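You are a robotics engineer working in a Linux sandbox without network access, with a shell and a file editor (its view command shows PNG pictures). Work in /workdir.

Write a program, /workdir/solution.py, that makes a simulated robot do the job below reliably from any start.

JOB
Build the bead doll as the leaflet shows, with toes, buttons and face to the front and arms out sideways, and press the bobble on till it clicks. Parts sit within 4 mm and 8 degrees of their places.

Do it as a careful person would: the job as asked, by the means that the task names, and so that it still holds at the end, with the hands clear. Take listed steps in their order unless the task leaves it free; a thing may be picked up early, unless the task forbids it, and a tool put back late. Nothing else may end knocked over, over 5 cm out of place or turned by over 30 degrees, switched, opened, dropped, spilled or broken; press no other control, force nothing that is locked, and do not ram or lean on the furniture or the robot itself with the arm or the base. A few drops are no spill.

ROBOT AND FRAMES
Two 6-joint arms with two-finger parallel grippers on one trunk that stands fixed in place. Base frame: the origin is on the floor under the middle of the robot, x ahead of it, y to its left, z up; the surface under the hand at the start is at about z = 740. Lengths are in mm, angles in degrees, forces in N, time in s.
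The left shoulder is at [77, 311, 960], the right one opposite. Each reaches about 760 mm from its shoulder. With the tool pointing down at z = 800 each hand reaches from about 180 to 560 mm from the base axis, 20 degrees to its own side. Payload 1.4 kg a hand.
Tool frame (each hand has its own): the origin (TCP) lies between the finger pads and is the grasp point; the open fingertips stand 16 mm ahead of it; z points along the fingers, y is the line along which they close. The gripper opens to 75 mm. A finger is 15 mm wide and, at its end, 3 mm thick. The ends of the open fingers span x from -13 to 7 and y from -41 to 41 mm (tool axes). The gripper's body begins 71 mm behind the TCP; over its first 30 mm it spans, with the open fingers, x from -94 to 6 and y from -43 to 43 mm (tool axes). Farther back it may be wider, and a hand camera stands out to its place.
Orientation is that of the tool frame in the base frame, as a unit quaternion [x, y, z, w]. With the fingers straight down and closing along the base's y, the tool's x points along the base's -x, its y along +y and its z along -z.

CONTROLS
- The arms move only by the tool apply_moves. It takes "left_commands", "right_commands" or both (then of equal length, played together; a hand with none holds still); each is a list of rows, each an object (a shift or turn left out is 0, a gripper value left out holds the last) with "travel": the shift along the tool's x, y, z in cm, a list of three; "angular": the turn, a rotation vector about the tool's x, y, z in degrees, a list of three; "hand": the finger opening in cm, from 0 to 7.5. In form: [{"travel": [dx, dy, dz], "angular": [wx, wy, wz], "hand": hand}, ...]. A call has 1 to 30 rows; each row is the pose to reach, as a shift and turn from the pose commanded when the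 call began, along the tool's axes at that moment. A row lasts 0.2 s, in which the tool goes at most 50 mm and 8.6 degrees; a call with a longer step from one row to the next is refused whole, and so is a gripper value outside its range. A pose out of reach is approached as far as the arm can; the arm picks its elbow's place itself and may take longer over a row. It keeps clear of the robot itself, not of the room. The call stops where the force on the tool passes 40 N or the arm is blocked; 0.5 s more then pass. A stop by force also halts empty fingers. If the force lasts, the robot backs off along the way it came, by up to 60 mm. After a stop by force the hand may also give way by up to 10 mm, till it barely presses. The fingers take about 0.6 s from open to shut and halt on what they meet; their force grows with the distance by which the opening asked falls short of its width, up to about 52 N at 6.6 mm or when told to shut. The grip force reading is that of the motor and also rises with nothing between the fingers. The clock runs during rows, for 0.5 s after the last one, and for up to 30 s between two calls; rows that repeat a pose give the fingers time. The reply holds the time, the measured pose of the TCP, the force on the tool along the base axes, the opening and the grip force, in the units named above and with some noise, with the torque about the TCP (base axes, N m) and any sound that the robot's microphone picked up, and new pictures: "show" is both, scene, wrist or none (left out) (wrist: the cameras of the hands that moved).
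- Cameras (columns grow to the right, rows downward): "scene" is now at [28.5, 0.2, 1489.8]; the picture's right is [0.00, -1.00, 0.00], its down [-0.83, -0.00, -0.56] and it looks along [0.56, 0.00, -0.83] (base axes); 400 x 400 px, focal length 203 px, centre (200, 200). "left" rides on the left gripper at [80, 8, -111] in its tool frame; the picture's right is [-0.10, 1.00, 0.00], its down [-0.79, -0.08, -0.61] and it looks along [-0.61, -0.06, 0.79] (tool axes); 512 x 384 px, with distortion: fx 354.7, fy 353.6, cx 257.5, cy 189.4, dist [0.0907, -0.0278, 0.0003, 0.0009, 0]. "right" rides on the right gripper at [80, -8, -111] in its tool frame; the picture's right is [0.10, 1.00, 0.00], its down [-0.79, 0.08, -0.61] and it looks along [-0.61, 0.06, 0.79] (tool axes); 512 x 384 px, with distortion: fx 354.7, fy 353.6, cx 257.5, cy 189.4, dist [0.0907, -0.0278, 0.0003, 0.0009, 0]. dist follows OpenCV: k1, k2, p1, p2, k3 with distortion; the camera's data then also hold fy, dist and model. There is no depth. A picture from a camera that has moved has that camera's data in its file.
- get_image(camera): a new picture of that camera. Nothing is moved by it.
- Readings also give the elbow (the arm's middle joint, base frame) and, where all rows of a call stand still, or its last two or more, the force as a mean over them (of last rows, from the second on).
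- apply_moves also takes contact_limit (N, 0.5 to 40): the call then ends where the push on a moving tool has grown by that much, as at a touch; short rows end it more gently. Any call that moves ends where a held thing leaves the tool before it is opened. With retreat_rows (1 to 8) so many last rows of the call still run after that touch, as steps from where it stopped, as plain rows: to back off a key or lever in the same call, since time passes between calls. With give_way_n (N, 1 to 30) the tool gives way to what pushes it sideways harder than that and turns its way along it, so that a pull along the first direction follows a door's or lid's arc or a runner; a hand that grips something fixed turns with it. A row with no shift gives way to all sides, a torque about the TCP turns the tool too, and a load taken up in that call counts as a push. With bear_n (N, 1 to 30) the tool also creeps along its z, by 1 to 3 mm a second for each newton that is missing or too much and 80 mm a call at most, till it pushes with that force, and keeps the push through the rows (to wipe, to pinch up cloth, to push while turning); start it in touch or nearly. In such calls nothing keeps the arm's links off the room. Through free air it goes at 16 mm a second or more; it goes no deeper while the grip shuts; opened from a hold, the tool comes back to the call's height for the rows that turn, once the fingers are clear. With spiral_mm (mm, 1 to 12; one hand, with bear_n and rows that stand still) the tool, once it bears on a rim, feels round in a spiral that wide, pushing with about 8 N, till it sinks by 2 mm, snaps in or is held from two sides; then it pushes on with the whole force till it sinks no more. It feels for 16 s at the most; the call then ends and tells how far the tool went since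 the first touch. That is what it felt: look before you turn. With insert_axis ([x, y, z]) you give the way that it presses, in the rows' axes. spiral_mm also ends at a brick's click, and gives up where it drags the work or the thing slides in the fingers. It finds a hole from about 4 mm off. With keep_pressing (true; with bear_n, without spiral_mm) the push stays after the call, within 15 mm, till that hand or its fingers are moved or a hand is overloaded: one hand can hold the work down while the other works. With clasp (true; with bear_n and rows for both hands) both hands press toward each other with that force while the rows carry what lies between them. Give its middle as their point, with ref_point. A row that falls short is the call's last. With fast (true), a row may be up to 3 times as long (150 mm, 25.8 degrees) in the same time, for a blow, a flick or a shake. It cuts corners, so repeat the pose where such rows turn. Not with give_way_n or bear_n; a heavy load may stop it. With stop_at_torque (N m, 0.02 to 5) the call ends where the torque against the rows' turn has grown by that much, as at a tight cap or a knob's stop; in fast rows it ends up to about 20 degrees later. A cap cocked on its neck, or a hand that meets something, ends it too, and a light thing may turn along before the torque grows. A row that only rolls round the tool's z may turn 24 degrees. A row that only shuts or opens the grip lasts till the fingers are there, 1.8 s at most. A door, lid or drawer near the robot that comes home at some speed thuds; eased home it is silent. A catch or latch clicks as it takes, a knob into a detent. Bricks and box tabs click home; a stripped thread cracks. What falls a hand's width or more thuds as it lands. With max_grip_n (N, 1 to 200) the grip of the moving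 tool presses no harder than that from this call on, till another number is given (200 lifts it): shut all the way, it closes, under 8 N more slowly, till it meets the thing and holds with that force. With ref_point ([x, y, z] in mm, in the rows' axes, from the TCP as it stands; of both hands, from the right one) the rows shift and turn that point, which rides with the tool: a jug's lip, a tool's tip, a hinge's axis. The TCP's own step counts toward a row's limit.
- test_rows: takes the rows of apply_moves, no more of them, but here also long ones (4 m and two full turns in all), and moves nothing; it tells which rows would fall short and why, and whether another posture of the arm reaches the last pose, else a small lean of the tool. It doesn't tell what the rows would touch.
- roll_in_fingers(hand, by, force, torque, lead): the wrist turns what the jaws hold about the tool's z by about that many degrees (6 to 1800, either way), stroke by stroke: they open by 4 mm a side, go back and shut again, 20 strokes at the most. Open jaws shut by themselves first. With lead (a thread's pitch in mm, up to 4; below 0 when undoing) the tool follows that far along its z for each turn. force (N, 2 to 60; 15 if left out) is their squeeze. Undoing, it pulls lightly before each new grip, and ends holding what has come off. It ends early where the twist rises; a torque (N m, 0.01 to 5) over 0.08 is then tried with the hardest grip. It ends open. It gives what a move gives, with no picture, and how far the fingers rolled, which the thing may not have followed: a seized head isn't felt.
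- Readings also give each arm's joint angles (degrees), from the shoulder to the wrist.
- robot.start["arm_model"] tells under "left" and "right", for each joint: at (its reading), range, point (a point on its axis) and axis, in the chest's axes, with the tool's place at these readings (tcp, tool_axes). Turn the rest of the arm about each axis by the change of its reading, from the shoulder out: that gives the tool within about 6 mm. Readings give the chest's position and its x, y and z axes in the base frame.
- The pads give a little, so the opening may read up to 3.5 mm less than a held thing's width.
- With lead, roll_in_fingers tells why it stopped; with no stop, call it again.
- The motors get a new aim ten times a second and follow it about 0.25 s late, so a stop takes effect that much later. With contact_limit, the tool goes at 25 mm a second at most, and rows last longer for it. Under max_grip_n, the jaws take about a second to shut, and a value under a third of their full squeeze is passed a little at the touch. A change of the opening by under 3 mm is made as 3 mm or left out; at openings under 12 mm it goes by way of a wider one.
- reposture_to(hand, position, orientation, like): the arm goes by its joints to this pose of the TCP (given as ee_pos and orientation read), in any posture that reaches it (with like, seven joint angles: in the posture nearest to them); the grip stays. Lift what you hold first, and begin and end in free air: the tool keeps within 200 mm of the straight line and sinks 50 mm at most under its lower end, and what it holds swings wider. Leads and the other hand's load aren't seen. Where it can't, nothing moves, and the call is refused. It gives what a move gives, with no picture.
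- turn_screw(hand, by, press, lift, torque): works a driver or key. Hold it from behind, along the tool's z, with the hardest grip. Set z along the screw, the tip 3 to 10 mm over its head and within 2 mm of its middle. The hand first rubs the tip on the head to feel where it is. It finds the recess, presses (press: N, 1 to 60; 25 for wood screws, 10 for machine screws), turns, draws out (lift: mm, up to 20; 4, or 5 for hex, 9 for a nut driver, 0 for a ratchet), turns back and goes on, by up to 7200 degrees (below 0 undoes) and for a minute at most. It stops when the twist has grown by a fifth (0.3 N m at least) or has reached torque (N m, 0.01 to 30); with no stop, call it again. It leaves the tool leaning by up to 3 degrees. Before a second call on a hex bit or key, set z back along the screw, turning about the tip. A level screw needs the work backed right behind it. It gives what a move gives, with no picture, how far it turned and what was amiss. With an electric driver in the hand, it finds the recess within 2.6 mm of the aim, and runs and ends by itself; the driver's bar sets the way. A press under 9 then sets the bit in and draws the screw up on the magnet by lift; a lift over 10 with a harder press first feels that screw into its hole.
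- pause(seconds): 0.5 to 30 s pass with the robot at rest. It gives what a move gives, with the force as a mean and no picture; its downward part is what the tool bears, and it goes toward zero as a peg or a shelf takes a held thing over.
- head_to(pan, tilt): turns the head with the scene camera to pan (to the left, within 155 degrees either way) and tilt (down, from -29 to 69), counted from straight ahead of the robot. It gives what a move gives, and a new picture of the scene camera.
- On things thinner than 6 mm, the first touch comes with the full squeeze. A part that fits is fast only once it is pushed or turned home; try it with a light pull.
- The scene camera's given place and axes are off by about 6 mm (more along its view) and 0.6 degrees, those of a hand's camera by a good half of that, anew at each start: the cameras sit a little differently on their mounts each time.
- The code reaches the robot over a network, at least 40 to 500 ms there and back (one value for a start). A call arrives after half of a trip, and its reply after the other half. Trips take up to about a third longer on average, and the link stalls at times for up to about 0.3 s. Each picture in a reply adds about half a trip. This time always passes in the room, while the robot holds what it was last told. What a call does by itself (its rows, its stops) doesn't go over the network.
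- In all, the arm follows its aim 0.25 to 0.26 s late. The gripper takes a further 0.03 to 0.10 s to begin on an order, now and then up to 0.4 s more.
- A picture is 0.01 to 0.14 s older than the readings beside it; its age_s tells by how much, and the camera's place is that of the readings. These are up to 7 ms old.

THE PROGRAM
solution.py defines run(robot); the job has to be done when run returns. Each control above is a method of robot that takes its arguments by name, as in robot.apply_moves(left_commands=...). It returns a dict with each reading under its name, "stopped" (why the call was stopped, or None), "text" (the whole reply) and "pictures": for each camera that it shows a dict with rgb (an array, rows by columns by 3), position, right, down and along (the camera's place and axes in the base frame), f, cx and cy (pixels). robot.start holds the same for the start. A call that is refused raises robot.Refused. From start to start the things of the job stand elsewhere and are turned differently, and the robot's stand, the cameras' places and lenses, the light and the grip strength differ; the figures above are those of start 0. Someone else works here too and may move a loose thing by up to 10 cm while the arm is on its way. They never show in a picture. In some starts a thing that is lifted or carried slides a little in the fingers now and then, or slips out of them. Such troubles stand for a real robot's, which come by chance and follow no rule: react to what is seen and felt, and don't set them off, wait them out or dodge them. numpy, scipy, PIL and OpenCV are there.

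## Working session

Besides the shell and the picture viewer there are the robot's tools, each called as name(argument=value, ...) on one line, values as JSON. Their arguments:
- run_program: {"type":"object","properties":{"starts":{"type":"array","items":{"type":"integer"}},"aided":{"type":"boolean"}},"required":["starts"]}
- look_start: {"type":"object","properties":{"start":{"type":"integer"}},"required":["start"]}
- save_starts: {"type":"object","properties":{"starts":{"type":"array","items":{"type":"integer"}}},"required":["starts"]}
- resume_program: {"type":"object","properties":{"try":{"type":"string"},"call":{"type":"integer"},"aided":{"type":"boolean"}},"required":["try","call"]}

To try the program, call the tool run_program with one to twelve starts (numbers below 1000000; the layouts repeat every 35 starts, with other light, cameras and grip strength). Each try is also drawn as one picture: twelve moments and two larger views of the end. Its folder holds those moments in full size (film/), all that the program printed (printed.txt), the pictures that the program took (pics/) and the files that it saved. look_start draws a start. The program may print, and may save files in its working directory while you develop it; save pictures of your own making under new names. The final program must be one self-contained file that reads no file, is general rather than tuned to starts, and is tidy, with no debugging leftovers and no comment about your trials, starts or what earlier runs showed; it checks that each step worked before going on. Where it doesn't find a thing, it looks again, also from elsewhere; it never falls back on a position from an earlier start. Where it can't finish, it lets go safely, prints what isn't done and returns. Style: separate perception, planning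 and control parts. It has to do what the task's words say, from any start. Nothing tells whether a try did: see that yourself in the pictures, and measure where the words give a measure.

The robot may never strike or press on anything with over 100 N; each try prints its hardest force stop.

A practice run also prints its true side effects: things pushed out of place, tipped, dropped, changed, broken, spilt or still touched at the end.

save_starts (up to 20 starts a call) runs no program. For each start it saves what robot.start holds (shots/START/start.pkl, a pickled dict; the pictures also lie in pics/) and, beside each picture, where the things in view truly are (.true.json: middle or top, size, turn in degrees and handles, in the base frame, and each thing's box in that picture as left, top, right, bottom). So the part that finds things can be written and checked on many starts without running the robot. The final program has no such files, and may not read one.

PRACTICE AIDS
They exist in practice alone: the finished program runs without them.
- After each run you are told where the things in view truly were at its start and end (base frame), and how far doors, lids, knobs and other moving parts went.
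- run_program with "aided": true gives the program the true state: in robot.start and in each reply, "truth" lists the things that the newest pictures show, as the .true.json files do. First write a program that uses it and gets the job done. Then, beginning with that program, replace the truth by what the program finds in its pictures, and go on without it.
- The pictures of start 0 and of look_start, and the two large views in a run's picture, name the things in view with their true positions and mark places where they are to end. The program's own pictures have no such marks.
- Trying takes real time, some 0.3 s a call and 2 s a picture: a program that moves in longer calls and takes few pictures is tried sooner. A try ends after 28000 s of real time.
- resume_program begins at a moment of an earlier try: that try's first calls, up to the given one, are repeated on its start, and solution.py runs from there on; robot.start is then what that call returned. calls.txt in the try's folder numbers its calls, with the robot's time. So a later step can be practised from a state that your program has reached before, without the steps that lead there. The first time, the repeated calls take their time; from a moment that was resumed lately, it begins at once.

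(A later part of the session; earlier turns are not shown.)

```bash
cd /workdir; ls; ls w runs; wc -l w/*.py solution.py; cat w/par.json
```

```text
pics
runs
shots
solution.py
start0
w
runs:
002_start1
004_start0
005_start33
006_start0
007_start0
008_start33
008_start6

w:
V.pkl
V2.pkl
__pycache__
a.png
b.png
base.py
boot.py
col.py
crops.py
crops2.py
kerr.py
kerr2.py
kin.py
lay.py
lay2.py
par.json
scenes0.png
scenes1.png
scenes2.png
shape.py
sheet.py
vis.py
   89 w/base.py
   97 w/boot.py
   29 w/col.py
   29 w/crops.py
    3 w/crops2.py
   38 w/kerr.py
   46 w/kerr2.py
   46 w/kin.py
   11 w/lay.py
   10 w/lay2.py
   71 w/shape.py
   11 w/sheet.py
  161 w/vis.py
   67 solution.py
  708 total
{"plinth": {"r0": 54.80309283669, "z0": 8.102565411943262, "r1": 50.13215563520128, "z1": 14.39777415416296, "r2": 48.66245442110906, "z2": 15.274863641761167, "px": 15.012249570198732, "pr": 2.9081987394282836, "pz": 84.99931686182498, "tl": 3.5494753597388966, "tr": 0.5093628731815752}, "shoe": {"r": 10.192656049342414, "z0": 12.687546733143868, "r1": 8.650959374433562, "h": 14.124591715627334, "tx": 9.464738939588802, "ty": 12.156284122954784, "tz": 7.402822778474518, "tc": -17.525147352122993, "tzc": 3.843762070473975, "hr": 3.5975052728846264, "dy": -18.43689251344439, "dz": 11.694225585279174, "dr": 2.7960849684306615}, "stocking": {"r": 8.97368488779051, "r2": 9.07608204979112, "h": 35.06425076189176, "c": 0.6384879478442096, "s0": 3.245780661650621, "sp": 8.006113610861297, "sw": 3.403796246060636, "hr": 3.3124285266161446}, "skirt": {"r0": 28.75113059237628, "z0": 11.25574954467767, "r1": 19.93742782892654, "h": 39.05145104874841, "r2": 16.732849721786835, "h2": 39.89251145398252, "b0": 3.152010341208035, "b1": 7.233131978805246, "pr": 2.9116032731044696, "top": 174.99970858381377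, "fz": 23.973717619641246, "fr": 24.874735576898665, "fd": 4.9332166980677705, "fp": 2.0492230322264464}, "flounce": {"r0": 24.850588550960687, "z0": 7.53887975172264, "r1": 15.213629551001812, "z1": 14.301943416746903, "r2": 11.388416195600309, "h": 14.643174352342765, "hr": 4.149600237378342}, "sash": {"r": 14.188036487150478, "z0": 6.793171311225013, "r1": 12.712305619497227, "h": 8.172010301973005, "hr": 3.5199550890634494}, "bodice": {"r0": 13.109118924753915, "r1": 15.24947795918935, "z1": 14.59651313470567, "r2": 15.441532868068025, "z2": 32.34177589159357, "r3": 12.719170584244473, "h": 35.18723818665417, "bx": 31.004192809443452, "by": 4.448833083172147, "b0": 13.782407434966524, "b1": 19.288071882471442, "px": 26.930005855654574, "pr": 2.602931668969223, "pz": 34.11423600193835, "u0": 8.820709708635103, "up": 8.882668057846832, "ur": 2.135062608306595, "uy": 14.98648379213824, "hr": 3.204646237884077}, "arm": {"r": 9.618105336453151, "lo": -0.7774647912545454, "hi": 0.7600493200218076, "x0": 11.121105324501391, "z0": -2.062873037989404, "x1": 16.547686789602473, "z1": -13.875154520317638, "x2": 20.524084519260608, "z2": -38.18528917598409, "lr": 4.159195778645071, "hx": 20.652179673557548, "hz": -39.877529842006915, "hs": 5.288311744806036, "hr": 4.0}, "ruff": {"r0": 18.898394909764246, "r": 20.574212908254143, "z0": 4.738826833385252, "r1": 19.24111031090018, "h": 6.919298155023085, "hr": 3.337735247655176}, "head": {"r": 19.00371608006861, "zc": 15.790574729739498, "h": 31.72976653149798, "ea": 18.929155256551216, "ez": 17.21945968632618, "er": 18.450453542689452, "ka": 32.26805401279945, "kz": 12.029327519091645, "kr": 18.334564506074656, "mz": 9.323011529682082, "mr": 17.65024629225915, "hr": 3.2614006815093597}, "wig": {"r0": 22.423383375662013, "z0": 18.18351905380358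, "r1": 18.899486893421212, "z1": 27.022024753618936, "r2": 11.773685509586535, "h": 33.309659379549686, "rb": 24.066391058271563, "a": 24.31339252690363, "lx": 20.38957559651041, "ly": -11.725863326714583, "lz": 9.111108920568478, "lr": 2.73243929063063, "lh": 9.65692543478184, "hr": 3.153967952952187}, "hat": {"r0": 26.972546675997908, "z0": 1.815076792831725, "z1": 4.0, "rc": 14.51842409569765, "zc": 13.290527562347807, "r2": 12.439858091150638, "h": 15.475024997046354, "rb": 15.108244473147087, "b0": 1.9789783079148642, "b1": 7.533756133672716, "hr": 3.307489019968554}, "bobble": {"r": 9.713979297748086, "zc": 8.469620390125845}, "rest": {"x": 64.25858853489005, "y": 24.354431564337066, "h": 8.95363841370802, "px": 26.010010160029683, "pr": 4.4547104476391395, "pz": 51.43097302213225}}
```

```bash
cd /workdir; cat w/base.py w/kin.py
```

```text
import numpy as np, json, pickle, os
from scipy.spatial.transform import Rotation as Rot
def rv(v): return Rot.from_rotvec(np.radians(v)).as_matrix()
def down(yaw=0,pitch=0):
    # yaw: heading of tool -x (the way the camera looks); pitch: fingers swing forward
    R0=np.array([[-1.,0,0],[0,1,0],[0,0,-1]])
    return rv([0,0,yaw])@rv([0,-pitch,0])@R0
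class Arm:
    def __init__(s,robot,side):
        s.r=robot; s.side=side; s.last=robot.start
        s.cp,s.cR=s.pose()
    def pose(s):
        return np.array(s.last[s.side+'_ee_pos'],float), Rot.from_quat(s.last[s.side+'_orientation']).as_matrix()
    def go(s,p,R=None,hand=None,step=40,astep=8,hold=0,**kw):
        p=np.array(p,float); R=s.cR if R is None else R
        d=s.cR.T@(p-s.cp); w=np.degrees(Rot.from_matrix(s.cR.T@R).as_rotvec())
        n=int(max(1,np.ceil(np.linalg.norm(d)/step),np.ceil(np.linalg.norm(w)/astep)))
        if n+hold>30:
            s.go(s.cp+(p-s.cp)/2,s.cR@rv(w/2),hand,step,astep); return s.go(p,R,hand,step,astep,hold,**kw)
        rows=[dict(travel=list(d*min(k,n)/n/10),angular=list(w*min(k,n)/n)) for k in range(1,n+1+hold)]
        if hand is not None:
            for r in rows: r['hand']=hand/10
        s.last=s.r.apply_moves(**{s.side+'_commands':rows},**kw)
        s.cp,s.cR=p,R
        mp,mR=s.pose()
        print(s.side,'cmd',np.round(p,1),'err',np.round(mp-p,1),'rot',np.round(np.degrees(Rot.from_matrix(mR@R.T).as_rotvec()),1),'F',s.last[s.side+'_force'],'w',s.last[s.side+'_width'],'stop',s.last['stopped'])
        if s.last['stopped']: s.cp,s.cR=mp,mR
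        return s.last

CAMP={'left':np.array([80,8,-111.]),'right':np.array([80,-8,-111.])}
def cam_axes(side):
    s=1 if side=='right' else -1
    M=np.array([[0.10*s,1.0,0],[-0.79,0.08*s,-0.61],[-0.61,0.06*s,0.79]]).T
    u,_,vt=np.linalg.svd(M); return u@vt
def view_pose(side,P,head,elev,dist,above=12):
    # camera at dist from P, seen along heading/elevation(down positive); target `above` degrees off the axis away from the fingers
    d=rv([0,0,head])@rv([0,elev,0])@[1,0,0]
    R=down(head,90-elev-37.7+above)
    c=np.array(P)-d*dist
    return c-R@CAMP[side],R
def goq(A,K,q,hand=None,**kw):
    q0,_=K.ik(A.cp,A.cR,getattr(A,'q',None))
    n=1
    while True:
        P=[K.fk(q0+(q-q0)*k/n) for k in range(n+1)]
        if all(np.linalg.norm(a[0]-b[0])<45 and np.degrees(Rot.from_matrix(a[1].T@b[1]).magnitude())<8 for a,b in zip(P,P[1:])): break
        n+=1
    P=P[1:]
    while P:
        ch,P=P[:30],P[30:]
        rows=[dict(travel=list(A.cR.T@(p-A.cp)/10),angular=list(np.degrees(Rot.from_matrix(A.cR.T@R).as_rotvec()))) for p,R in ch]
        if hand is not None:
            for r in rows: r['hand']=hand/10
        A.last=A.r.apply_moves(**{A.side+'_commands':rows},**(kw if not P else {}))
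        A.cp,A.cR=ch[-1]
        if A.last['stopped'] or 'out of reach' in A.last['text']:
            print('STOP',A.last['text']); A.cp,A.cR=A.pose(); break
    A.q=q
    return A.last

def hand_points(side,width=75):
    P=[]
    for s in (-1,1):
        for z,x0,x1,t in [(14,-7,3,3),(0,-12,5,5),(-15,-20,7,8),(-30,-35,8,14),(-45,-60,9,22),(-60,-90,10,26)]:
            for x in np.linspace(x0,x1,max(2,int((x1-x0)/12))):
                P+= [(x,s*(width/2+1),z),(x,s*(width/2+t),z)]
    for x in np.linspace(-92,8,8):
        for y in np.linspace(-43,43,7): P+=[(x,y,-68),(x,y,-85)]
    for z in (-100,-130,-160,-190):
        for a in np.radians(np.arange(0,360,45)): P.append((-45+28*np.cos(a),28*np.sin(a),z))
    c=CAMP[side]
    for t in np.linspace(0,1,8): P.append(tuple(np.array([-20,0,-120])*(1-t)+t*(c+[7,0,-9])))
    for dx in (-14,14):
        for dy in (-14,14):
            for dz in (-14,14): P.append(tuple(c+[7+dx,dy,-9+dz]))
    return np.array(P,float)
def obstacles(things):
    O=[]
    for t in things:
        n=t['name']; c=t['centre']
        if 'size' not in t or 'leaflet' in n: continue
        if 'skirt' in n: O+=[(c[0],c[1],30,790),(c[0],c[1],5,916)]
        elif 'plinth' in n: O+=[(c[0],c[1],56,757),(c[0],c[1],22,826)]
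        else: O.append((c[0],c[1],max(t['size'][:2])/2+2,t['foot_top_z'][1]+1))
    return np.array(O)
def clearance(P,O):
    dr=np.hypot(P[:,None,0]-O[:,0],P[:,None,1]-O[:,1])-O[:,2]; dz=P[:,None,2]-O[:,3]
    d=np.where((dr>0)&(dz>0),np.hypot(dr,dz),np.maximum(dr,dz))
    return min(d.min(),P[:,2].min()-740)
import numpy as np, pickle
from scipy.spatial.transform import Rotation as Rot
from base import rv, down
def rodr(a,t):
    K=np.array([[0,-a[2],a[1]],[a[2],0,-a[0]],[-a[1],a[0],0]])
    return np.eye(3)+np.sin(t)*K+(1-np.cos(t))*K@K
IDX=[0,1,3,4,5,6]
class Kin:
    def __init__(s,start,side):
        m=start['arm_model'][side]
        s.at=np.array(m['at'])[IDX]; s.rng=np.array(m['range'])[IDX]
        c=np.array(start['chest position'])
        s.pt=np.array(m['point'])[IDX]+c; s.ax=np.array(m['axis'])[IDX]; s.ax/=np.linalg.norm(s.ax,axis=1)[:,None]
        s.p0=np.array(m['tcp'])+c; s.R0=Rot.from_matrix(np.array(m['tool_axes']).T).as_matrix()
    def fk(s,q,full=False):
        R=np.eye(3); t=np.zeros(3); P=[];A=[]
        for i in range(6):
            P.append(R@s.pt[i]+t); A.append(R@s.ax[i])
            Q=rodr(s.ax[i],np.radians(q[i]-s.at[i]))
            t=t+R@(s.pt[i]-Q@s.pt[i]); R=R@Q
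        p=R@s.p0+t
        if full: return p,R@s.R0,np.array(P),np.array(A)
        return p,R@s.R0
    def ik(s,p,R,q=None,it=60):
        q=s.at.copy() if q is None else np.array(q,float)
        for k in range(it):
            pp,RR,P,A=s.fk(q,True)
            e=np.r_[p-pp,200*Rot.from_matrix(R@RR.T).as_rotvec()]
            if np.linalg.norm(e)<0.05: break
            J=np.r_[np.cross(A,pp-P).T,200*A.T]
            dq=np.degrees(np.linalg.solve(J.T@J+4*np.eye(6),J.T@e))
            dq*=min(1,25/np.abs(dq).max())
            q=np.clip(q+dq,s.rng[:,0],s.rng[:,1])
        return q,np.linalg.norm(e)
if __name__=='__main__':
    np.set_printoptions(precision=1,suppress=True,linewidth=200)
    st=pickle.load(open('shots/0/start.pkl','rb'))
    K=Kin(st,'right')
    print(K.fk([34.1, 60.6, 16.9, 68.1, 107.9, 28.2]), Rot.from_quat([-0.002, 0.945, 0.023, 0.327]).as_matrix())
    # radial reach with tool heading along the radius
    for pitch in [-30,-15,0,10,20,30,45,60,75,90]:
        print('pitch',pitch)
        for z in [750,800,850,900,950,1000,1050]:
            ok=[r for r in range(60,900,10) if K.ik(np.array([60+r,-300,z]),down(0,pitch),[0,40,60,40,90,0])[1]<1]
            print('   z',z,(min(ok),max(ok)) if ok else None,end='')
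        print()
```

```bash
cd /workdir; cat w/vis.py
```

```text
import numpy as np, cv2
from scipy.spatial import ConvexHull
from scipy.spatial.transform import Rotation as Rot
def rv(v): return cv2.Rodrigues(np.radians(np.asarray(v,float)))[0]
# colour: log(r/g), log(b/g), log(brightness) relative to the table top, and their spreads
PAINT={'red':(0.97,0.22,-0.7,0.25,0.15,0.6),'auburn':(0.62,-0.26,-0.8,0.17,0.2,0.6),'walnut':(0.15,0.05,-1.05,0.14,0.15,0.4),
'white':(-0.14,0.26,0.1,0.07,0.09,0.5),'pink':(0.31,0.43,-0.05,0.1,0.1,0.45),'purple':(0.19,0.85,-0.55,0.15,0.2,0.55),
'skin':(0.09,0.05,-0.1,0.07,0.09,0.45),'green':(-0.5,-0.22,-0.75,0.22,0.18,0.5),'teal':(-1.1,0.35,-0.65,0.45,0.12,0.5),
'yellow':(0.1,-0.9,-0.35,0.1,0.35,0.5),'beech':(0.03,-0.08,-0.25,0.08,0.13,0.45),'black':(-0.1,0.25,-1.4,0.18,0.2,0.5),
'hole':(0.2,0.1,-1.6,0.9,0.9,0.7),'rose':(0.4,0.28,-0.2,0.15,0.12,0.5)}
NAMES=list(PAINT); PT=np.array([PAINT[k] for k in NAMES],np.float32)
def lathe(profile,at=(0,0,0),n=32,arc=None):
    a=np.linspace(0,2*np.pi,n,endpoint=False) if arc is None else np.radians(np.linspace(*arc,n))
    return np.concatenate([np.c_[r*np.cos(a),r*np.sin(a),np.full(n,z)] for r,z in profile])+at
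def ball(r,at,lo=-0.99,hi=0.99,n=24,m=11):
    t=np.linspace(np.arcsin(lo),np.arcsin(hi),m)
    return lathe(zip(np.cos(t),np.sin(t)),n=n)*r+at
def dot(r,at): return ball(r,at,n=10,m=5)
def box(lo,hi): return np.array([[x,y,z] for x in (lo[0],hi[0]) for y in (lo[1],hi[1]) for z in (lo[2],hi[2])],float)
def peg(r,z0,z1,x,tl=4.,tr=1.): return lathe([(r,z0),(r,z1-tl),(tr,z1)],(x,0,0),16)
def hole(r,z): return lathe([(r,z-0.5),(r,z+0.1)],n=16)
def limb(a,b,r): return np.r_[ball(r,a,n=12,m=7),ball(r,b,n=12,m=7)]
def polar(r,a,z): return (r*np.sin(np.radians(a)),-r*np.cos(np.radians(a)),z)
PAR={
'plinth':dict(r0=55,z0=9.5,r1=50.5,z1=17,r2=49,z2=18,px=13,pr=3,pz=85,tl=4,tr=1.2),
'shoe':dict(r=11,z0=13,r1=9.5,h=15,tx=9.5,ty=13,tz=7,tc=-17,tzc=7,hr=4,dy=-16,dz=13.3,dr=2.7),
'stocking':dict(r=9,r2=9.3,h=36,c=1,s0=3.5,sp=8,sw=4,hr=4),
'skirt':dict(r0=29,z0=6,r1=20.5,h=45,r2=19,h2=46,b0=3,b1=7,pr=3,top=175,fz=25,fr=25,fd=4.5,fp=2.2),
'flounce':dict(r0=26,z0=7,r1=20,z1=11,r2=8,h=15,hr=4),
'sash':dict(r=15,z0=7.5,r1=13.5,h=9,hr=4),
'bodice':dict(r0=13,r1=15.5,z1=14,r2=16,z2=31,r3=12,h=36,bx=31.5,by=4.5,b0=15,b1=20,px=27.5,pr=2.7,pz=36,u0=9,up=8.5,ur=2,uy=15,hr=4),
'arm':dict(r=10,lo=-0.85,hi=0.85,x0=10.5,z0=-4,x1=16.5,z1=-15,x2=21,z2=-38,lr=4.5,hx=21.5,hz=-40,hs=5.5,hr=4),
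'ruff':dict(r0=19.5,r=21,z0=4,r1=19.5,h=8,hr=4),
'head':dict(r=19,zc=16.5,h=33,ea=19,ez=17,er=18.7,ka=31,kz=11,kr=18.3,mz=9,mr=17.2,hr=4),
'wig':dict(r0=23.5,z0=16,r1=19.5,z1=27,r2=11.5,h=34,rb=23.5,a=25,lx=21,ly=-10,lz=9,lr=3.3,lh=9,hr=4),
'hat':dict(r0=28,z0=2,z1=4,rc=16,zc=13.5,r2=13,h=16,rb=16.4,b0=3.5,b1=8,hr=4),
'bobble':dict(r=10.3,zc=8),
'rest':dict(x=65,y=25,h=8,px=25,pr=4.5,pz=50),
}
def build(k,P=None):
    class p: pass
    for a,b in (P or PAR[k]).items(): setattr(p,a,b)
    if k=='plinth': return [('walnut',lathe([(p.r0,0),(p.r0,p.z0)],n=48)),('walnut',lathe([(p.r1,p.z0),(p.r1,p.z1),(p.r2,p.z2)],n=48))]+[('beech',peg(p.pr,p.z2,p.pz,s*p.px,p.tl,p.tr)) for s in (-1,1)]
    if k=='shoe': return [('red',lathe([(p.r,0),(p.r,p.z0),(p.r1,p.h)])),('red',ball((p.tx,p.ty,p.tz),(0,p.tc,p.tzc))),('hole',hole(p.hr,p.h)),('yellow',dot((p.dr,p.dr,1.5),(0,p.dy,p.dz)))]
    if k=='stocking': return [('white',lathe([(p.r,0),(p.r,p.h-p.c),(p.r-p.c,p.h)],n=24)),('hole',hole(p.hr,p.h))]+[('black',lathe([(p.r2,p.s0+i*p.sp),(p.r2,p.s0+i*p.sp+p.sw)],n=24)) for i in range(4)]
    if k=='skirt': return [('teal',lathe([(p.r0,0),(p.r0,p.z0),(p.r1,p.h),(p.r2,p.h2)])),('beech',peg(p.pr,p.h2,p.top,0)),('white',lathe([(p.r0+.3,p.b0),(p.r0+.3,p.b1)]))]+[('white',dot((p.fp,1.2,p.fp),(p.fd*np.sin(a),-p.fr+0.22*p.fd*np.cos(a),p.fz+p.fd*np.cos(a)))) for a in np.arange(6)*np.pi/3+np.pi/6]
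    if k=='flounce': return [('pink',lathe([(p.r0,0),(p.r0,p.z0),(p.r1,p.z1),(p.r2,p.h)])),('hole',hole(p.hr,p.h))]
    if k=='sash': return [('yellow',lathe([(p.r,0),(p.r,p.z0),(p.r1,p.h)])),('hole',hole(p.hr,p.h))]
    if k=='bodice': return [('purple',lathe([(p.r0,0),(p.r1,p.z1),(p.r2,p.z2),(p.r3,p.h)])),('purple',box((-p.bx,-p.by,p.b0),(p.bx,p.by,p.b1))),('hole',hole(p.hr,p.h))]+[('beech',peg(p.pr,p.b1,p.pz,s*p.px,3)) for s in (-1,1)]+[('white',dot(p.ur,(0,-p.uy+(1 if i==0 else 0),p.u0+i*p.up))) for i in range(3)]
    if k=='arm': return [('purple',ball(p.r,(0,0,0),p.lo,p.hi)),('skin',limb((p.x0,0,p.z0),(p.x1,0,p.z1),p.lr)),('skin',limb((p.x1,0,p.z1),(p.x2,0,p.z2),p.lr)),('skin',ball(p.hs,(p.hx,0,p.hz),n=16,m=7))]
    if k=='ruff': return [('white',lathe([(p.r0,0),(p.r,p.z0),(p.r1,p.h)])),('hole',hole(p.hr,p.h))]
    if k=='head': return [('skin',ball(p.r,(0,0,p.zc),max(-.99,-p.zc/p.r),min(.99,(p.h-p.zc)/p.r),32,13)),('hole',hole(p.hr,p.h))]+[('black',dot((1.7,1.3,2.2),polar(p.er,s*p.ea,p.ez))) for s in (-1,1)]+[('rose',dot(1.9,polar(p.kr,s*p.ka,p.kz))) for s in (-1,1)]+[('red',dot((3,1.2,1.3),(0,-p.mr,p.mz)))]
    if k=='wig': return [('auburn',lathe([(p.r0,p.z0),(p.r1,p.z1),(p.r2,p.h)])),('auburn',lathe([(p.rb,0),(p.r0,p.z0)],arc=(-p.a,180+p.a),n=22)),('hole',hole(p.hr,p.h))]+[('auburn',ball((p.lr,p.lr,p.lh),(s*p.lx,p.ly,p.lz),n=12,m=7)) for s in (-1,1)]
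    if k=='hat': return [('green',lathe([(p.r0,0),(p.r0,p.z0),(p.rc,p.z1)])),('green',lathe([(p.rc,p.z0),(p.rc,p.zc),(p.r2,p.h)])),('yellow',lathe([(p.rb,p.b0),(p.rb,p.b1)])),('hole',hole(p.hr,p.h))]
    if k=='bobble': return [('red',ball(p.r,(0,0,p.zc),-p.zc/p.r,0.995,32,13))]
    if k=='rest': return [('walnut',box((-p.x,-p.y,0),(p.x,p.y,p.h)))]+[('beech',lathe([(p.pr,p.h),(p.pr,p.pz)],(s*p.px,0,0),16)) for s in (-1,1)]
class Solid:
    def __init__(s,paint,verts):
        s.paint=NAMES.index(paint); s.verts=verts
        s.planes=np.unique(np.round(ConvexHull(verts).equations,4),axis=0).astype(np.float32)
        s.centre=(verts.min(0)+verts.max(0))/2; s.radius=np.linalg.norm(verts-s.centre,axis=1).max()
    def hit(s,o,d):
        """distance along the rays d from o, inf where they miss"""
        t=np.full(len(d),np.inf); c=s.centre-o; al=d@c
        near=np.flatnonzero(c@c-al*al<s.radius**2)
        if len(near):
            den=d[near].astype(np.float32)@s.planes[:,:3].T; num=-(s.planes[:,:3]@o+s.planes[:,3]).astype(np.float32)
            with np.errstate(divide='ignore',invalid='ignore'): q=num/den
            t0=np.where(den<0,q,0).max(1); t1=np.where(den>=0,q,np.inf).min(1)
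            t[near]=np.where(t0<t1,t0,np.inf)
        return t
def finger(s,w):
    A=[(x,s*(w/2+y),z) for z,x0,x1,t in [(17,-7,2,2.5),(-20,-26,7,8),(-62,-62,11,26)] for x in (x0,x1) for y in (-0.5,t)]
    B=[(x,s*(w/2+y),z) for z,x0,x1,t in [(-38,-40,8,12),(-58,-92,10,24),(-71,-94,11,26)] for x in (x0,x1) for y in (-0.5,t)]
    return [Solid('black',np.array(A,float)),Solid('black',np.array(B,float))]
def hand_model(w): return finger(1,w)+finger(-1,w)+[Solid('black',box((-94,-45,-101),(10,45,-66)))]
def make(k,P=None): return [Solid(c,v) for c,v in build(k,P)]
MODEL={k:make(k) for k in PAR}
class Body:
    def __init__(s,kind,R,p,solids=None): s.kind=kind; s.R=R; s.p=np.array(p,float); s.solids=solids or MODEL[kind]
def table_colour(rgb):
    f=cv2.blur(rgb.astype(np.float32),(5,5))[::4,::4].reshape(-1,3)+1
    u,v=np.log(f[:,0]/f[:,1]),np.log(f[:,2]/f[:,1])
    m=(u>0.08)&(u<0.42)&(v<-0.15)&(v>-0.55)&(f[:,1]>55)
    return np.median(f[m],0) if m.any() else np.array([140,113,82.]),m.mean()
def logcol(x):
    x=np.maximum(x,0)+0.03
    return np.stack([np.log(x[...,0]/x[...,1]),np.log(x[...,2]/x[...,1]),np.log(x.mean(-1))],-1)
def like(lc,pt):
    return np.exp(-0.25*(((lc-pt[...,:3])/pt[...,3:])**2).sum(-1))
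MIX=np.array([[.3,.3,.3],[1,-1,0],[.5,.5,-1]],np.float32).T
class View:
    def __init__(s,pic,white=None):
        s.rgb=pic['rgb']; s.f=np.array([pic['f'],pic.get('fy',pic['f'])]); s.c=np.array([pic['cx'],pic['cy']])
        s.dist=np.array(pic.get('dist',np.zeros(5)),float)
        s.R=Rot.from_matrix(np.c_[pic['right'],pic['down'],pic['along']]).as_matrix(); s.p=np.array(pic['position'],float)
        s.R0,s.p0=s.R.copy(),s.p.copy()
        s.white=table_colour(s.rgb)[0] if white is None else white
        s.h,s.w=s.rgb.shape[:2]
    @property
    def img(s): return cv2.GaussianBlur(s.rgb.astype(np.float32),(0,0),0.6)/s.white.astype(np.float32)
    def pix(s,X):
        z=np.maximum(X[...,2],1); x,y=X[...,0]/z,X[...,1]/z; r=np.minimum(x*x+y*y,1.6); k1,k2,p1,p2,_=s.dist
        g=1+k1*r+k2*r*r
        return np.stack([x*g+2*p1*x*y+p2*(r+2*x*x),y*g+p1*(r+2*y*y)+2*p2*x*y],-1)*s.f+s.c
    def project(s,P): return s.pix((P-s.p)@s.R)
    def rays(s,uv):
        K=np.array([[s.f[0],0,s.c[0]],[0,s.f[1],s.c[1]],[0,0,1]])
        x=cv2.undistortPoints(np.asarray(uv,float).reshape(-1,1,2),K,s.dist).reshape(-1,2)
        d=np.c_[x,np.ones(len(x))]@s.R.T
        return d/np.linalg.norm(d,axis=1)[:,None]
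    def inside(s,uv,m=3): return (uv[...,0]>m)&(uv[...,0]<s.w-1-m)&(uv[...,1]>m)&(uv[...,1]<s.h-1-m)
def cast(view,bodies,uv):
    d=view.rays(uv); best=np.full(len(d),np.inf); who=np.full(len(d),-1); paint=who.copy()
    for i,b in enumerate(bodies):
        o=(view.p-b.p)@b.R; dl=d@b.R
        for so in b.solids:
            t=so.hit(o,dl); m=t<best
            best[m]=t[m]; who[m]=i; paint[m]=so.paint
    return best,who,paint
def outline(view,body,bodies,step=3.):
    """visible edge points of body: solid no, vertex a, vertex b, fraction, normal, paint, paint outside"""
    rows=[]
    for k,so in enumerate(body.solids):
        X=(so.verts@body.R.T+body.p-view.p)@view.R
        if X[:,2].min()<15: continue
        uv=view.pix(X)
        if not view.inside(uv,-150).any(): continue
        a=cv2.convexHull((X[:,:2]/X[:,2:]).astype(np.float32)*350,returnPoints=False).ravel(); b=np.roll(a,-1)
        e=uv[b]-uv[a]; L=np.linalg.norm(e,axis=1)+1e-9; cum=np.r_[0,np.cumsum(L)]
        if cum[-1]<9: continue
        n=int(min(400,max(6,cum[-1]/step))); at=(np.arange(n)+.5)*cum[-1]/n; i=np.searchsorted(cum,at)-1
        f=(at-cum[i])/L[i]; za,zb=X[a[i],2],X[b[i],2]; f=f*za/(f*za+(1-f)*zb)
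        rows.append(np.c_[np.full(n,k),a[i],b[i],f,e[i,1]/L[i],-e[i,0]/L[i],np.full(n,so.paint),so.verts[a[i]]*(1-f[:,None])+so.verts[b[i]]*f[:,None]])
    if not rows: return None
    r=np.concatenate(rows); W=r[:,7:10]@body.R.T+body.p; uv=view.project(W); m=view.inside(uv); r,uv,W=r[m],uv[m],W[m]
    if not len(r): return None
    n=r[:,4:6]; N=len(r); me=bodies.index(body)
    t,who,paint=cast(view,bodies,np.r_[uv-0.6*n,uv+0.5*n,uv+2*n])
    dist=np.linalg.norm(W-view.p,axis=1)
    ok=(who[:N]==me)&(paint[:N]==r[:,6])&(paint[N:2*N]!=r[:,6])&(np.abs(t[:N]-dist)<12)&(t[N:2*N]>dist-4)&((who[2*N:]==me)|(t[2*N:]>dist-4))
    if not ok.any(): return None
    return dict(idx=r[ok,:4],n=n[ok],paint=r[ok,6].astype(int),X=r[ok,7:10],uv=uv[ok],out=paint[N:2*N][ok])
def responses(img,o,reach):
    """edge strength along each normal, at half-pixel offsets within reach"""
    k=np.arange(-2*reach-5,2*reach+6)/2; n=o['n']; tan=n[:,::-1]*[1,-1]
    pts=(o['uv'][:,None]+k[:,None]*n[:,None]).astype(np.float32)
    prof=sum(cv2.remap(img,pts+(j*tan[:,None]).astype(np.float32),None,cv2.INTER_LINEAR,borderMode=cv2.BORDER_REPLICATE) for j in (-1,0,1))/3
    K=len(k)-10; sl=lambda j: prof[:,5+j:5+j+K]
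    inner,outer=(sl(-4)+sl(-3))/2,(sl(4)+sl(3))/2
    g=np.linalg.norm((sl(1)+sl(2)-sl(-1)-sl(-2))@MIX,axis=-1)/2
    pt=PT[o['paint']][:,None]; li,lo=like(logcol(inner),pt),like(logcol(outer),pt)
    return k[5:-5],g,li,lo
def edges(img,o,reach):
    k,g,li,lo=responses(img,o,reach)
    peak=np.zeros_like(g,bool); peak[:,1:-1]=(g[:,1:-1]>=g[:,:-2])&(g[:,1:-1]>g[:,2:])
    sc=peak*np.sqrt(g)*(li+0.03)/(li+lo+0.06)*(li+0.15)*np.exp(-0.5*(k/reach)**2)
    j=np.clip(sc.argmax(1),1,len(k)-2); i=np.arange(len(j)); a,b,c=g[i,j-1],g[i,j],g[i,j+1]
    off=k[j]+0.25*np.clip((a-c)/np.minimum(a-2*b+c,-1e-6),-1,1)
    w=(sc[i,j]>0)*b*b/(b*b+0.06**2)*np.clip(li[i,j]*4,0,1)
    return o['uv']+off[:,None]*o['n'],w
```

View /workdir/start0/pics/000_scene.png

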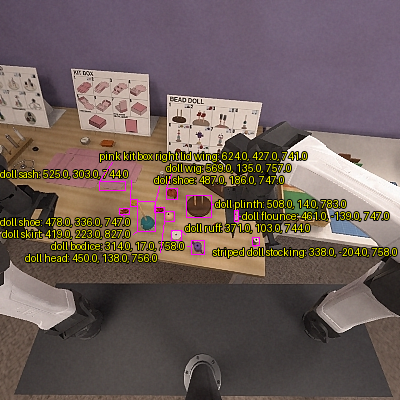

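```bash
cd /workdir; cat w/boot.py w/kerr2.py solution.py; cat w/sheet.py; ls runs/008_start33 runs/008_start33/film | head -60
```

```text
import pickle,sys,time,numpy as np,cv2
from vis import *
from crops import load
from scipy.optimize import least_squares
KIND={'doll plinth':'plinth','doll shoe':'shoe','striped doll stocking':'stocking','hat bobble':'bobble','arm rest':'rest'}
OFF={'shoe':(0,9.5),'arm':(-8.5,0)}
def body_of(t):
    k=KIND.get(t['name'],t['name'].replace('doll ',''))
    if k not in PAR or t.get('tilt',0)>5: return None
    R=rv([0,0,t['yaw']]); p=np.array([*t['centre'][:2],740.])+R@[*OFF.get(k,(0,0)),0]
    if k=='arm': p[2]=798.5
    return Body(k,R,p)
def tool_body(v,side,w=75):
    from base import CAMP,cam_axes
    R=v.R@cam_axes(side).T
    return Body('hand',R,v.p-R@CAMP[side],hand_model(w))
def fit_cam(v,bodies,side,reaches=(8,5,3,2),prior=(15,4)):
    img=v.img
    for reach in reaches:
        B=bodies+[tool_body(v,side)]; obs=[]
        for b in bodies:
            if not v.inside(v.project(b.p[None]),-100)[0] or (b.p-v.p)@v.R[:,2]<20: continue
            o=outline(v,b,B)
            if o is None: continue
            o['to'],o['w']=edges(img,o,reach); o['body']=b; obs.append(o)
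        if not obs: return [],0,0
        W=np.concatenate([o['X']@o['body'].R.T+o['body'].p for o in obs]); n,to,w=[np.concatenate([o[k] for o in obs]) for k in ('n','to','w')]
        R0,p0=v.R,v.p
        def res(x):
            R=rv(x[3:])@R0; p=p0+x[:3]
            return ((v.pix((W-p)@R)-to)*n).sum(1)
        x=np.zeros(6)
        for it in range(5):
            r=res(x); J=np.array([(res(x+e*1e-2)-r)/1e-2 for e in np.eye(6)]).T
            ww=w/(1+(r/(reach/4))**2)/(reach/2)**2*0.3
            Pm=np.diag([prior[0]**-2]*3+[prior[1]**-2]*3); H=J.T@(J*ww[:,None])
            x-=np.linalg.solve(H+Pm,J.T@(ww*r)+Pm@x)
        v.R=rv(x[3:])@R0; v.p=p0+x[:3]
    r=res(x); v.H=H
    return obs,(w*(np.abs(r)<1)).sum()/len(w),len(w)
def draw(v,bodies,side,sc=2):
    im=cv2.resize(v.rgb,None,fx=sc,fy=sc,interpolation=cv2.INTER_CUBIC); B=bodies+([tool_body(v,side)] if side else [])
    for b in B:
        o=outline(v,b,B)
        if o is None: continue
        for u in o['uv']: cv2.circle(im,tuple(np.round((u+.5)*sc-.5).astype(int)),1 if sc>2 else 0,(0,255,255),-1)
    return im
def blobs(v):
    lc=logcol(cv2.GaussianBlur(v.img,(0,0),1)); out={}
    for c in ('red','auburn','pink','purple','green','teal','yellow'):
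        m=(like(lc,PT[NAMES.index(c)])>0.3).astype(np.uint8); m=cv2.morphologyEx(cv2.morphologyEx(m,cv2.MORPH_OPEN,np.ones((3,3))),cv2.MORPH_CLOSE,np.ones((7,7)))
        n,lab,st,cen=cv2.connectedComponentsWithStats(m)
        out[c]=[(cen[i],st[i]) for i in range(1,n) if st[i,4]>30]
    return out
def coarse(v,bodies,side):
    bl=blobs(v); best=(0,None)
    cand=[]
    for b in bodies:
        c=NAMES[b.solids[0].paint]
        if c not in bl: continue
        V=np.concatenate([s.verts for s in b.solids if s.paint==b.solids[0].paint])@b.R.T+b.p; C=(V.min(0)+V.max(0))/2
        if (C-v.p)@v.R[:,2]<30: continue
        uv=v.project(V); area=cv2.contourArea(cv2.convexHull(uv.astype(np.float32))); u=v.project(C[None])[0]
        for cen,st in bl[c]:
            if 0.4<st[4]/area<1.6 and np.linalg.norm(cen-u)<110: cand.append((C,cen,cen-u,b))
    if not cand: return False
    D=np.array([c[2] for c in cand]); sup=[(np.linalg.norm(D-d,axis=1)<25).sum()-np.linalg.norm(d)/200 for d in D]
    d=D[np.argmax(sup)]; use=[c for c in cand if np.linalg.norm(c[2]-d)<30]
    W=np.array([c[0] for c in use]); U=np.array([c[1] for c in use]); R0,p0=v.R,v.p
    f=lambda x: np.r_[((v.pix((W-p0-x[:3])@rv(x[3:])@R0)-U)/3).ravel(),x[:3]/8,x[3:]/3]
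    x=least_squares(f,np.zeros(6),loss='soft_l1').x
    v.R=rv(x[3:])@R0; v.p=p0+x[:3]; return True
def dataset(runs):
    D=load(runs); out=[]
    th={}
    for r,tag,d in D:
        for t in d['truth']:
            key=(t['name'],round(t['centre'][0]),round(t['centre'][1])); L=th.setdefault(r,[])
            if not any(a['name']==t['name'] and np.linalg.norm(np.array(a['centre'])-t['centre'])<20 for a in L): L.append(t)
    B={r:[b for b in map(body_of,[t for t in L if 'size' in t]) if b] for r,L in th.items()}
    wh={}
    for r,tag,d in D:
        side,pic=list(d['pictures'].items())[0]; t,fr=table_colour(pic['rgb'])
        if fr>0.3: wh.setdefault((r,side),[]).append(t)
    for k,vv in wh.items(): vv=np.array(vv); print(k,np.percentile(vv[:,1],[5,50,95]),np.percentile(logcol(vv)[:,:2],[5,50,95],axis=0).T.ravel())
    for r,tag,d in D:
        side,pic=list(d['pictures'].items())[0]; v=View(pic,np.median(wh[r,side],0)); v.side=side; v.run=r; v.d=d; v.bodies=B[r]; v.tag=tag; out.append(v)
    return out
if __name__=='__main__':
    np.set_printoptions(precision=2,suppress=True,linewidth=200)
    V=dataset(['008_start33','008_start6']); t0=time.time()
    for i,v in enumerate(V):
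        ok=coarse(v,v.bodies,v.side); obs,v.q,v.n=fit_cam(v,v.bodies,v.side,(10,8,5,3,2))
        if i%4==0: print(i,v.side,ok,round(v.q,2),v.n,v.p-v.p0,np.degrees(Rot.from_matrix(v.R@v.R0.T).as_rotvec()))
    print(time.time()-t0)
    pickle.dump(V,open('w/V.pkl','wb'))
    cv2.imwrite('w/a.png',np.vstack([np.hstack([draw(V[i],V[i].bodies,V[i].side)[::-1,::-1,::-1] for i in row]) for row in ((0,62),(146,123))]))
import pickle,numpy as np,sys
from vis import *
from kin import Kin
from base import CAMP,cam_axes
np.set_printoptions(precision=2,suppress=True,linewidth=200)
V=pickle.load(open('w/V2.pkl','rb'))
def torques(K,q):
    p,R,P,A=K.fk(q,True)
    # rough masses: upper arm, forearm, wrist, hand
    M=[(1,(P[1]+P[2])/2,1.3),(2,(P[2]+P[3])/2,1.0),(3,P[4],0.45),(4,P[5],0.4),(5,p+R@[-45,0,-85],0.7)]
    return np.array([sum(A[j]@np.cross(c-P[j],[0,0,-9.81*m])/1000 for k,c,m in M if k>=j) for j in range(6)])
for run in ('008_start33','008_start6'):
  st=pickle.load(open(f"shots/{run.split('start')[1]}/start.pkl",'rb'))
  for side in ('left','right'):
    K=Kin(st,side); vs=[v for v in V if v.run==run and v.side==side and v.q>0.45]
    rows=[]; prev=None
    for v in vs:
        q=np.array(v.d[side+'_joint angles'])[[0,1,3,4,5,6]]
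        p,R,P,A=K.fk(q,True)
        J=np.r_[np.cross(A,v.p0-P).T*np.pi/180,A.T]
        Jm=np.block([[R,np.zeros((3,3))],[np.zeros((3,3)),R]])
        e=np.r_[v.p-v.p0,np.degrees(Rot.from_matrix(v.R@v.R0.T).as_rotvec())]
        C=np.linalg.inv(v.H/0.6**2+np.eye(6)*1e-3)+np.diag([.3**2]*3+[.05**2]*3)
        rows.append((q,J,Jm,e,np.linalg.cholesky(np.linalg.inv(C)).T,torques(K,q),v,R))
    print(run,side,len(rows))
    def fit(name,feat,prior):
        X=[np.c_[feat(r)] for r in rows]; w=np.ones(len(rows))
        for it in range(8):
            A=np.vstack([wi*r[4]@x for wi,r,x in zip(w,rows,X)]+[np.diag(1/np.array(prior))]); b=np.concatenate([wi*r[4]@r[3] for wi,r in zip(w,rows)]+[np.zeros(len(prior))])
            x=np.linalg.lstsq(A,b,rcond=None)[0]; res=np.array([r[3]-xx@x for r,xx in zip(rows,X)]); chi=np.array([np.linalg.norm(r[4]@e) for r,e in zip(rows,res)])
            w=1/np.sqrt(1+(chi/np.median(chi))**2)
        print('  ',name,'chi med %.1f'%np.median(chi),'res',np.median(np.abs(res),0)*1.48); print('       ',x)
        return res

    T=np.r_[np.eye(3),np.zeros((3,3))]
    b0=lambda r:np.c_[r[1],r[2],T]; p0=[3]*6+[3]*3+[.5]*3+[15]*3
    res=fit('off+mount+T',b0,p0)
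    res=fit('+sag',lambda r:np.c_[b0(r),r[1]*r[5]],p0+[2]*6)
    res=fit('+sign',lambda r:np.c_[b0(r),r[1]*np.tanh(r[5]/0.03)],p0+[2]*6)
    res=fit('+sag+sign',lambda r:np.c_[b0(r),r[1]*r[5],r[1]*np.tanh(r[5]/0.03)],p0+[2]*12)
    def fr(r):
        v=r[6]; F=np.array(v.d[side+'_mean force']); M=np.array(v.d[side+'_wrist_torque']); p,R,P,A=K.fk(r[0],True)
        return np.cross(A,p-P)@F/1000+A@M
    res=fit('+sag+fric',lambda r:np.c_[b0(r),r[1]*r[5],r[1]*fr(r)],p0+[2]*12)
    if side=='left' and run.endswith('6'):
        for r,e in zip(rows,res): print(r[0].round(),r[5],np.linalg.solve(r[1],e),np.sqrt(np.diag(np.linalg.inv((r[4]@r[1]).T@(r[4]@r[1]))))[3:])
import sys, os
sys.path.insert(0,'/workdir/w')
from base import *
from kin import Kin
np.set_printoptions(precision=2,suppress=True,linewidth=200)
def run(robot):
    A={s:Arm(robot,s) for s in ('left','right')}; K={s:Kin(robot.start,s) for s in A}
    SH={'left':np.array([60,300]),'right':np.array([60,-300])}
    def ik(s,p,Rr):
        d=p[:2]-SH[s]; a=np.degrees(np.arctan2(d[1],d[0]))
        return K[s].ik(np.array(p,float),Rr,[a*(1 if s=='right' else -1),30,70,40,90,0],it=25)
    def gp(s,p,Rr,**kw):
        q,e=ik(s,np.array(p,float),Rr)
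        if e>1: print('unreach',p); return None
        return goq(A[s],K[s],q,**kw)
    log=[]
    def keep(r,tag):
        if r: log.append((tag,{k:v for k,v in r.items() if k!='text'}))
    def park(s): gp(s,[250,(1 if s=='left' else -1)*420,1010],down(0,15))
    park('left'); park('right')
    r=robot.get_image(camera='scene'); things=r['truth']; things=things['things'] if isinstance(things,dict) else things
    keep(r,'scene'); O=obstacles(things)
    def path_ok(s,qa,qb,m=12):
        HP=hand_points(s)
        for k in np.linspace(0,1,25):
            p,Rr=K[s].fk(qa+(qb-qa)*k)
            if clearance(HP@Rr.T+p,O)<m: return False
        return True
    def lift(s,q):
        p,Rr=K[s].fk(q)
        for z in (1000,970,940):
            qq,e=K[s].ik(np.array([p[0],p[1],max(z,p[2])]),Rr,q,it=25)
            if e<1: return qq
        return qq
    for s in ('left','right'):
        HP=hand_points(s)
        for t in things:
            n=t['name']; c=np.array(t['centre'])
            if 'size' not in t or 'leaflet' in n or 'rest' in n: continue
            if (c[1]>30)!=(s=='left') and not 'plinth' in n: continue
            d=c[:2]-SH[s]; h0=np.degrees(np.arctan2(d[1],d[0]))
            dist=230 if 'plinth' in n else 150
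            if 'skirt' in n: c[2]=765
            views=[]
            for elev,dhs in [(15,(-60,60)),(40,(-90,0,90)),(75,(0,))]:
                for dh in dhs:
                    best=None
                    for f in (1,0.7,0.4,0):
                        for de in (0,8,16) if elev<60 else (0,-10,-20):
                            for dd in (0,30,60):
                                p,Rr=view_pose(s,c,h0+dh*f,elev+de,dist+dd,14)
                                if clearance(HP@Rr.T+p,O)<16: continue
                                q,e=ik(s,p,Rr)
                                if e<1 and (q>K[s].rng[:,0]+4).all() and (q<K[s].rng[:,1]-4).all() and path_ok(s,q,lift(s,q)): best=q; break
                            if best is not None: break
                        if best is not None: break
                    if best is not None: views.append(best)
            for q in views:
                if not path_ok(s,A[s].q,q):
                    a,b=lift(s,A[s].q),lift(s,q)
                    if not path_ok(s,a,b): print('skip'); continue
                    goq(A[s],K[s],a); goq(A[s],K[s],b)
                goq(A[s],K[s],q)
                keep(robot.pause(seconds=1),'pause')
                keep(robot.get_image(camera=s),(n,tuple(t['centre'])))
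        goq(A[s],K[s],lift(s,A[s].q)); park(s)
    pickle.dump(log,open('log.pkl','wb'))
import sys
from PIL import Image, ImageDraw
# usage: sheet.py out cols scale rot files...
out,cols,sc,rot=sys.argv[1],int(sys.argv[2]),float(sys.argv[3]),int(sys.argv[4]); fs=sys.argv[5:]
ims=[Image.open(f).convert('RGB').rotate(rot) for f in fs]
w,h=int(max(i.width for i in ims)*sc),int(max(i.height for i in ims)*sc)
W=Image.new('RGB',(w*cols,h*((len(ims)+cols-1)//cols)))
for i,im in enumerate(ims):
    im=im.resize((int(im.width*sc),int(im.height*sc)),Image.BICUBIC); ImageDraw.Draw(im).text((2,2),fs[i].split('/')[-1],fill=(255,255,0))
    W.paste(im,(i%cols*w,i//cols*h))
W.save(out)
runs/008_start33:
calls.txt
film
film.png
log.pkl
pics
printed.txt
solution.py

runs/008_start33/film:
00_0s.png
01_21s.png
02_53s.png
03_81s.png
04_103s.png
05_132s.png
06_180s.png
07_225s.png
08_283s.png
09_353s.png
10_465s.png
11_555s.png
```

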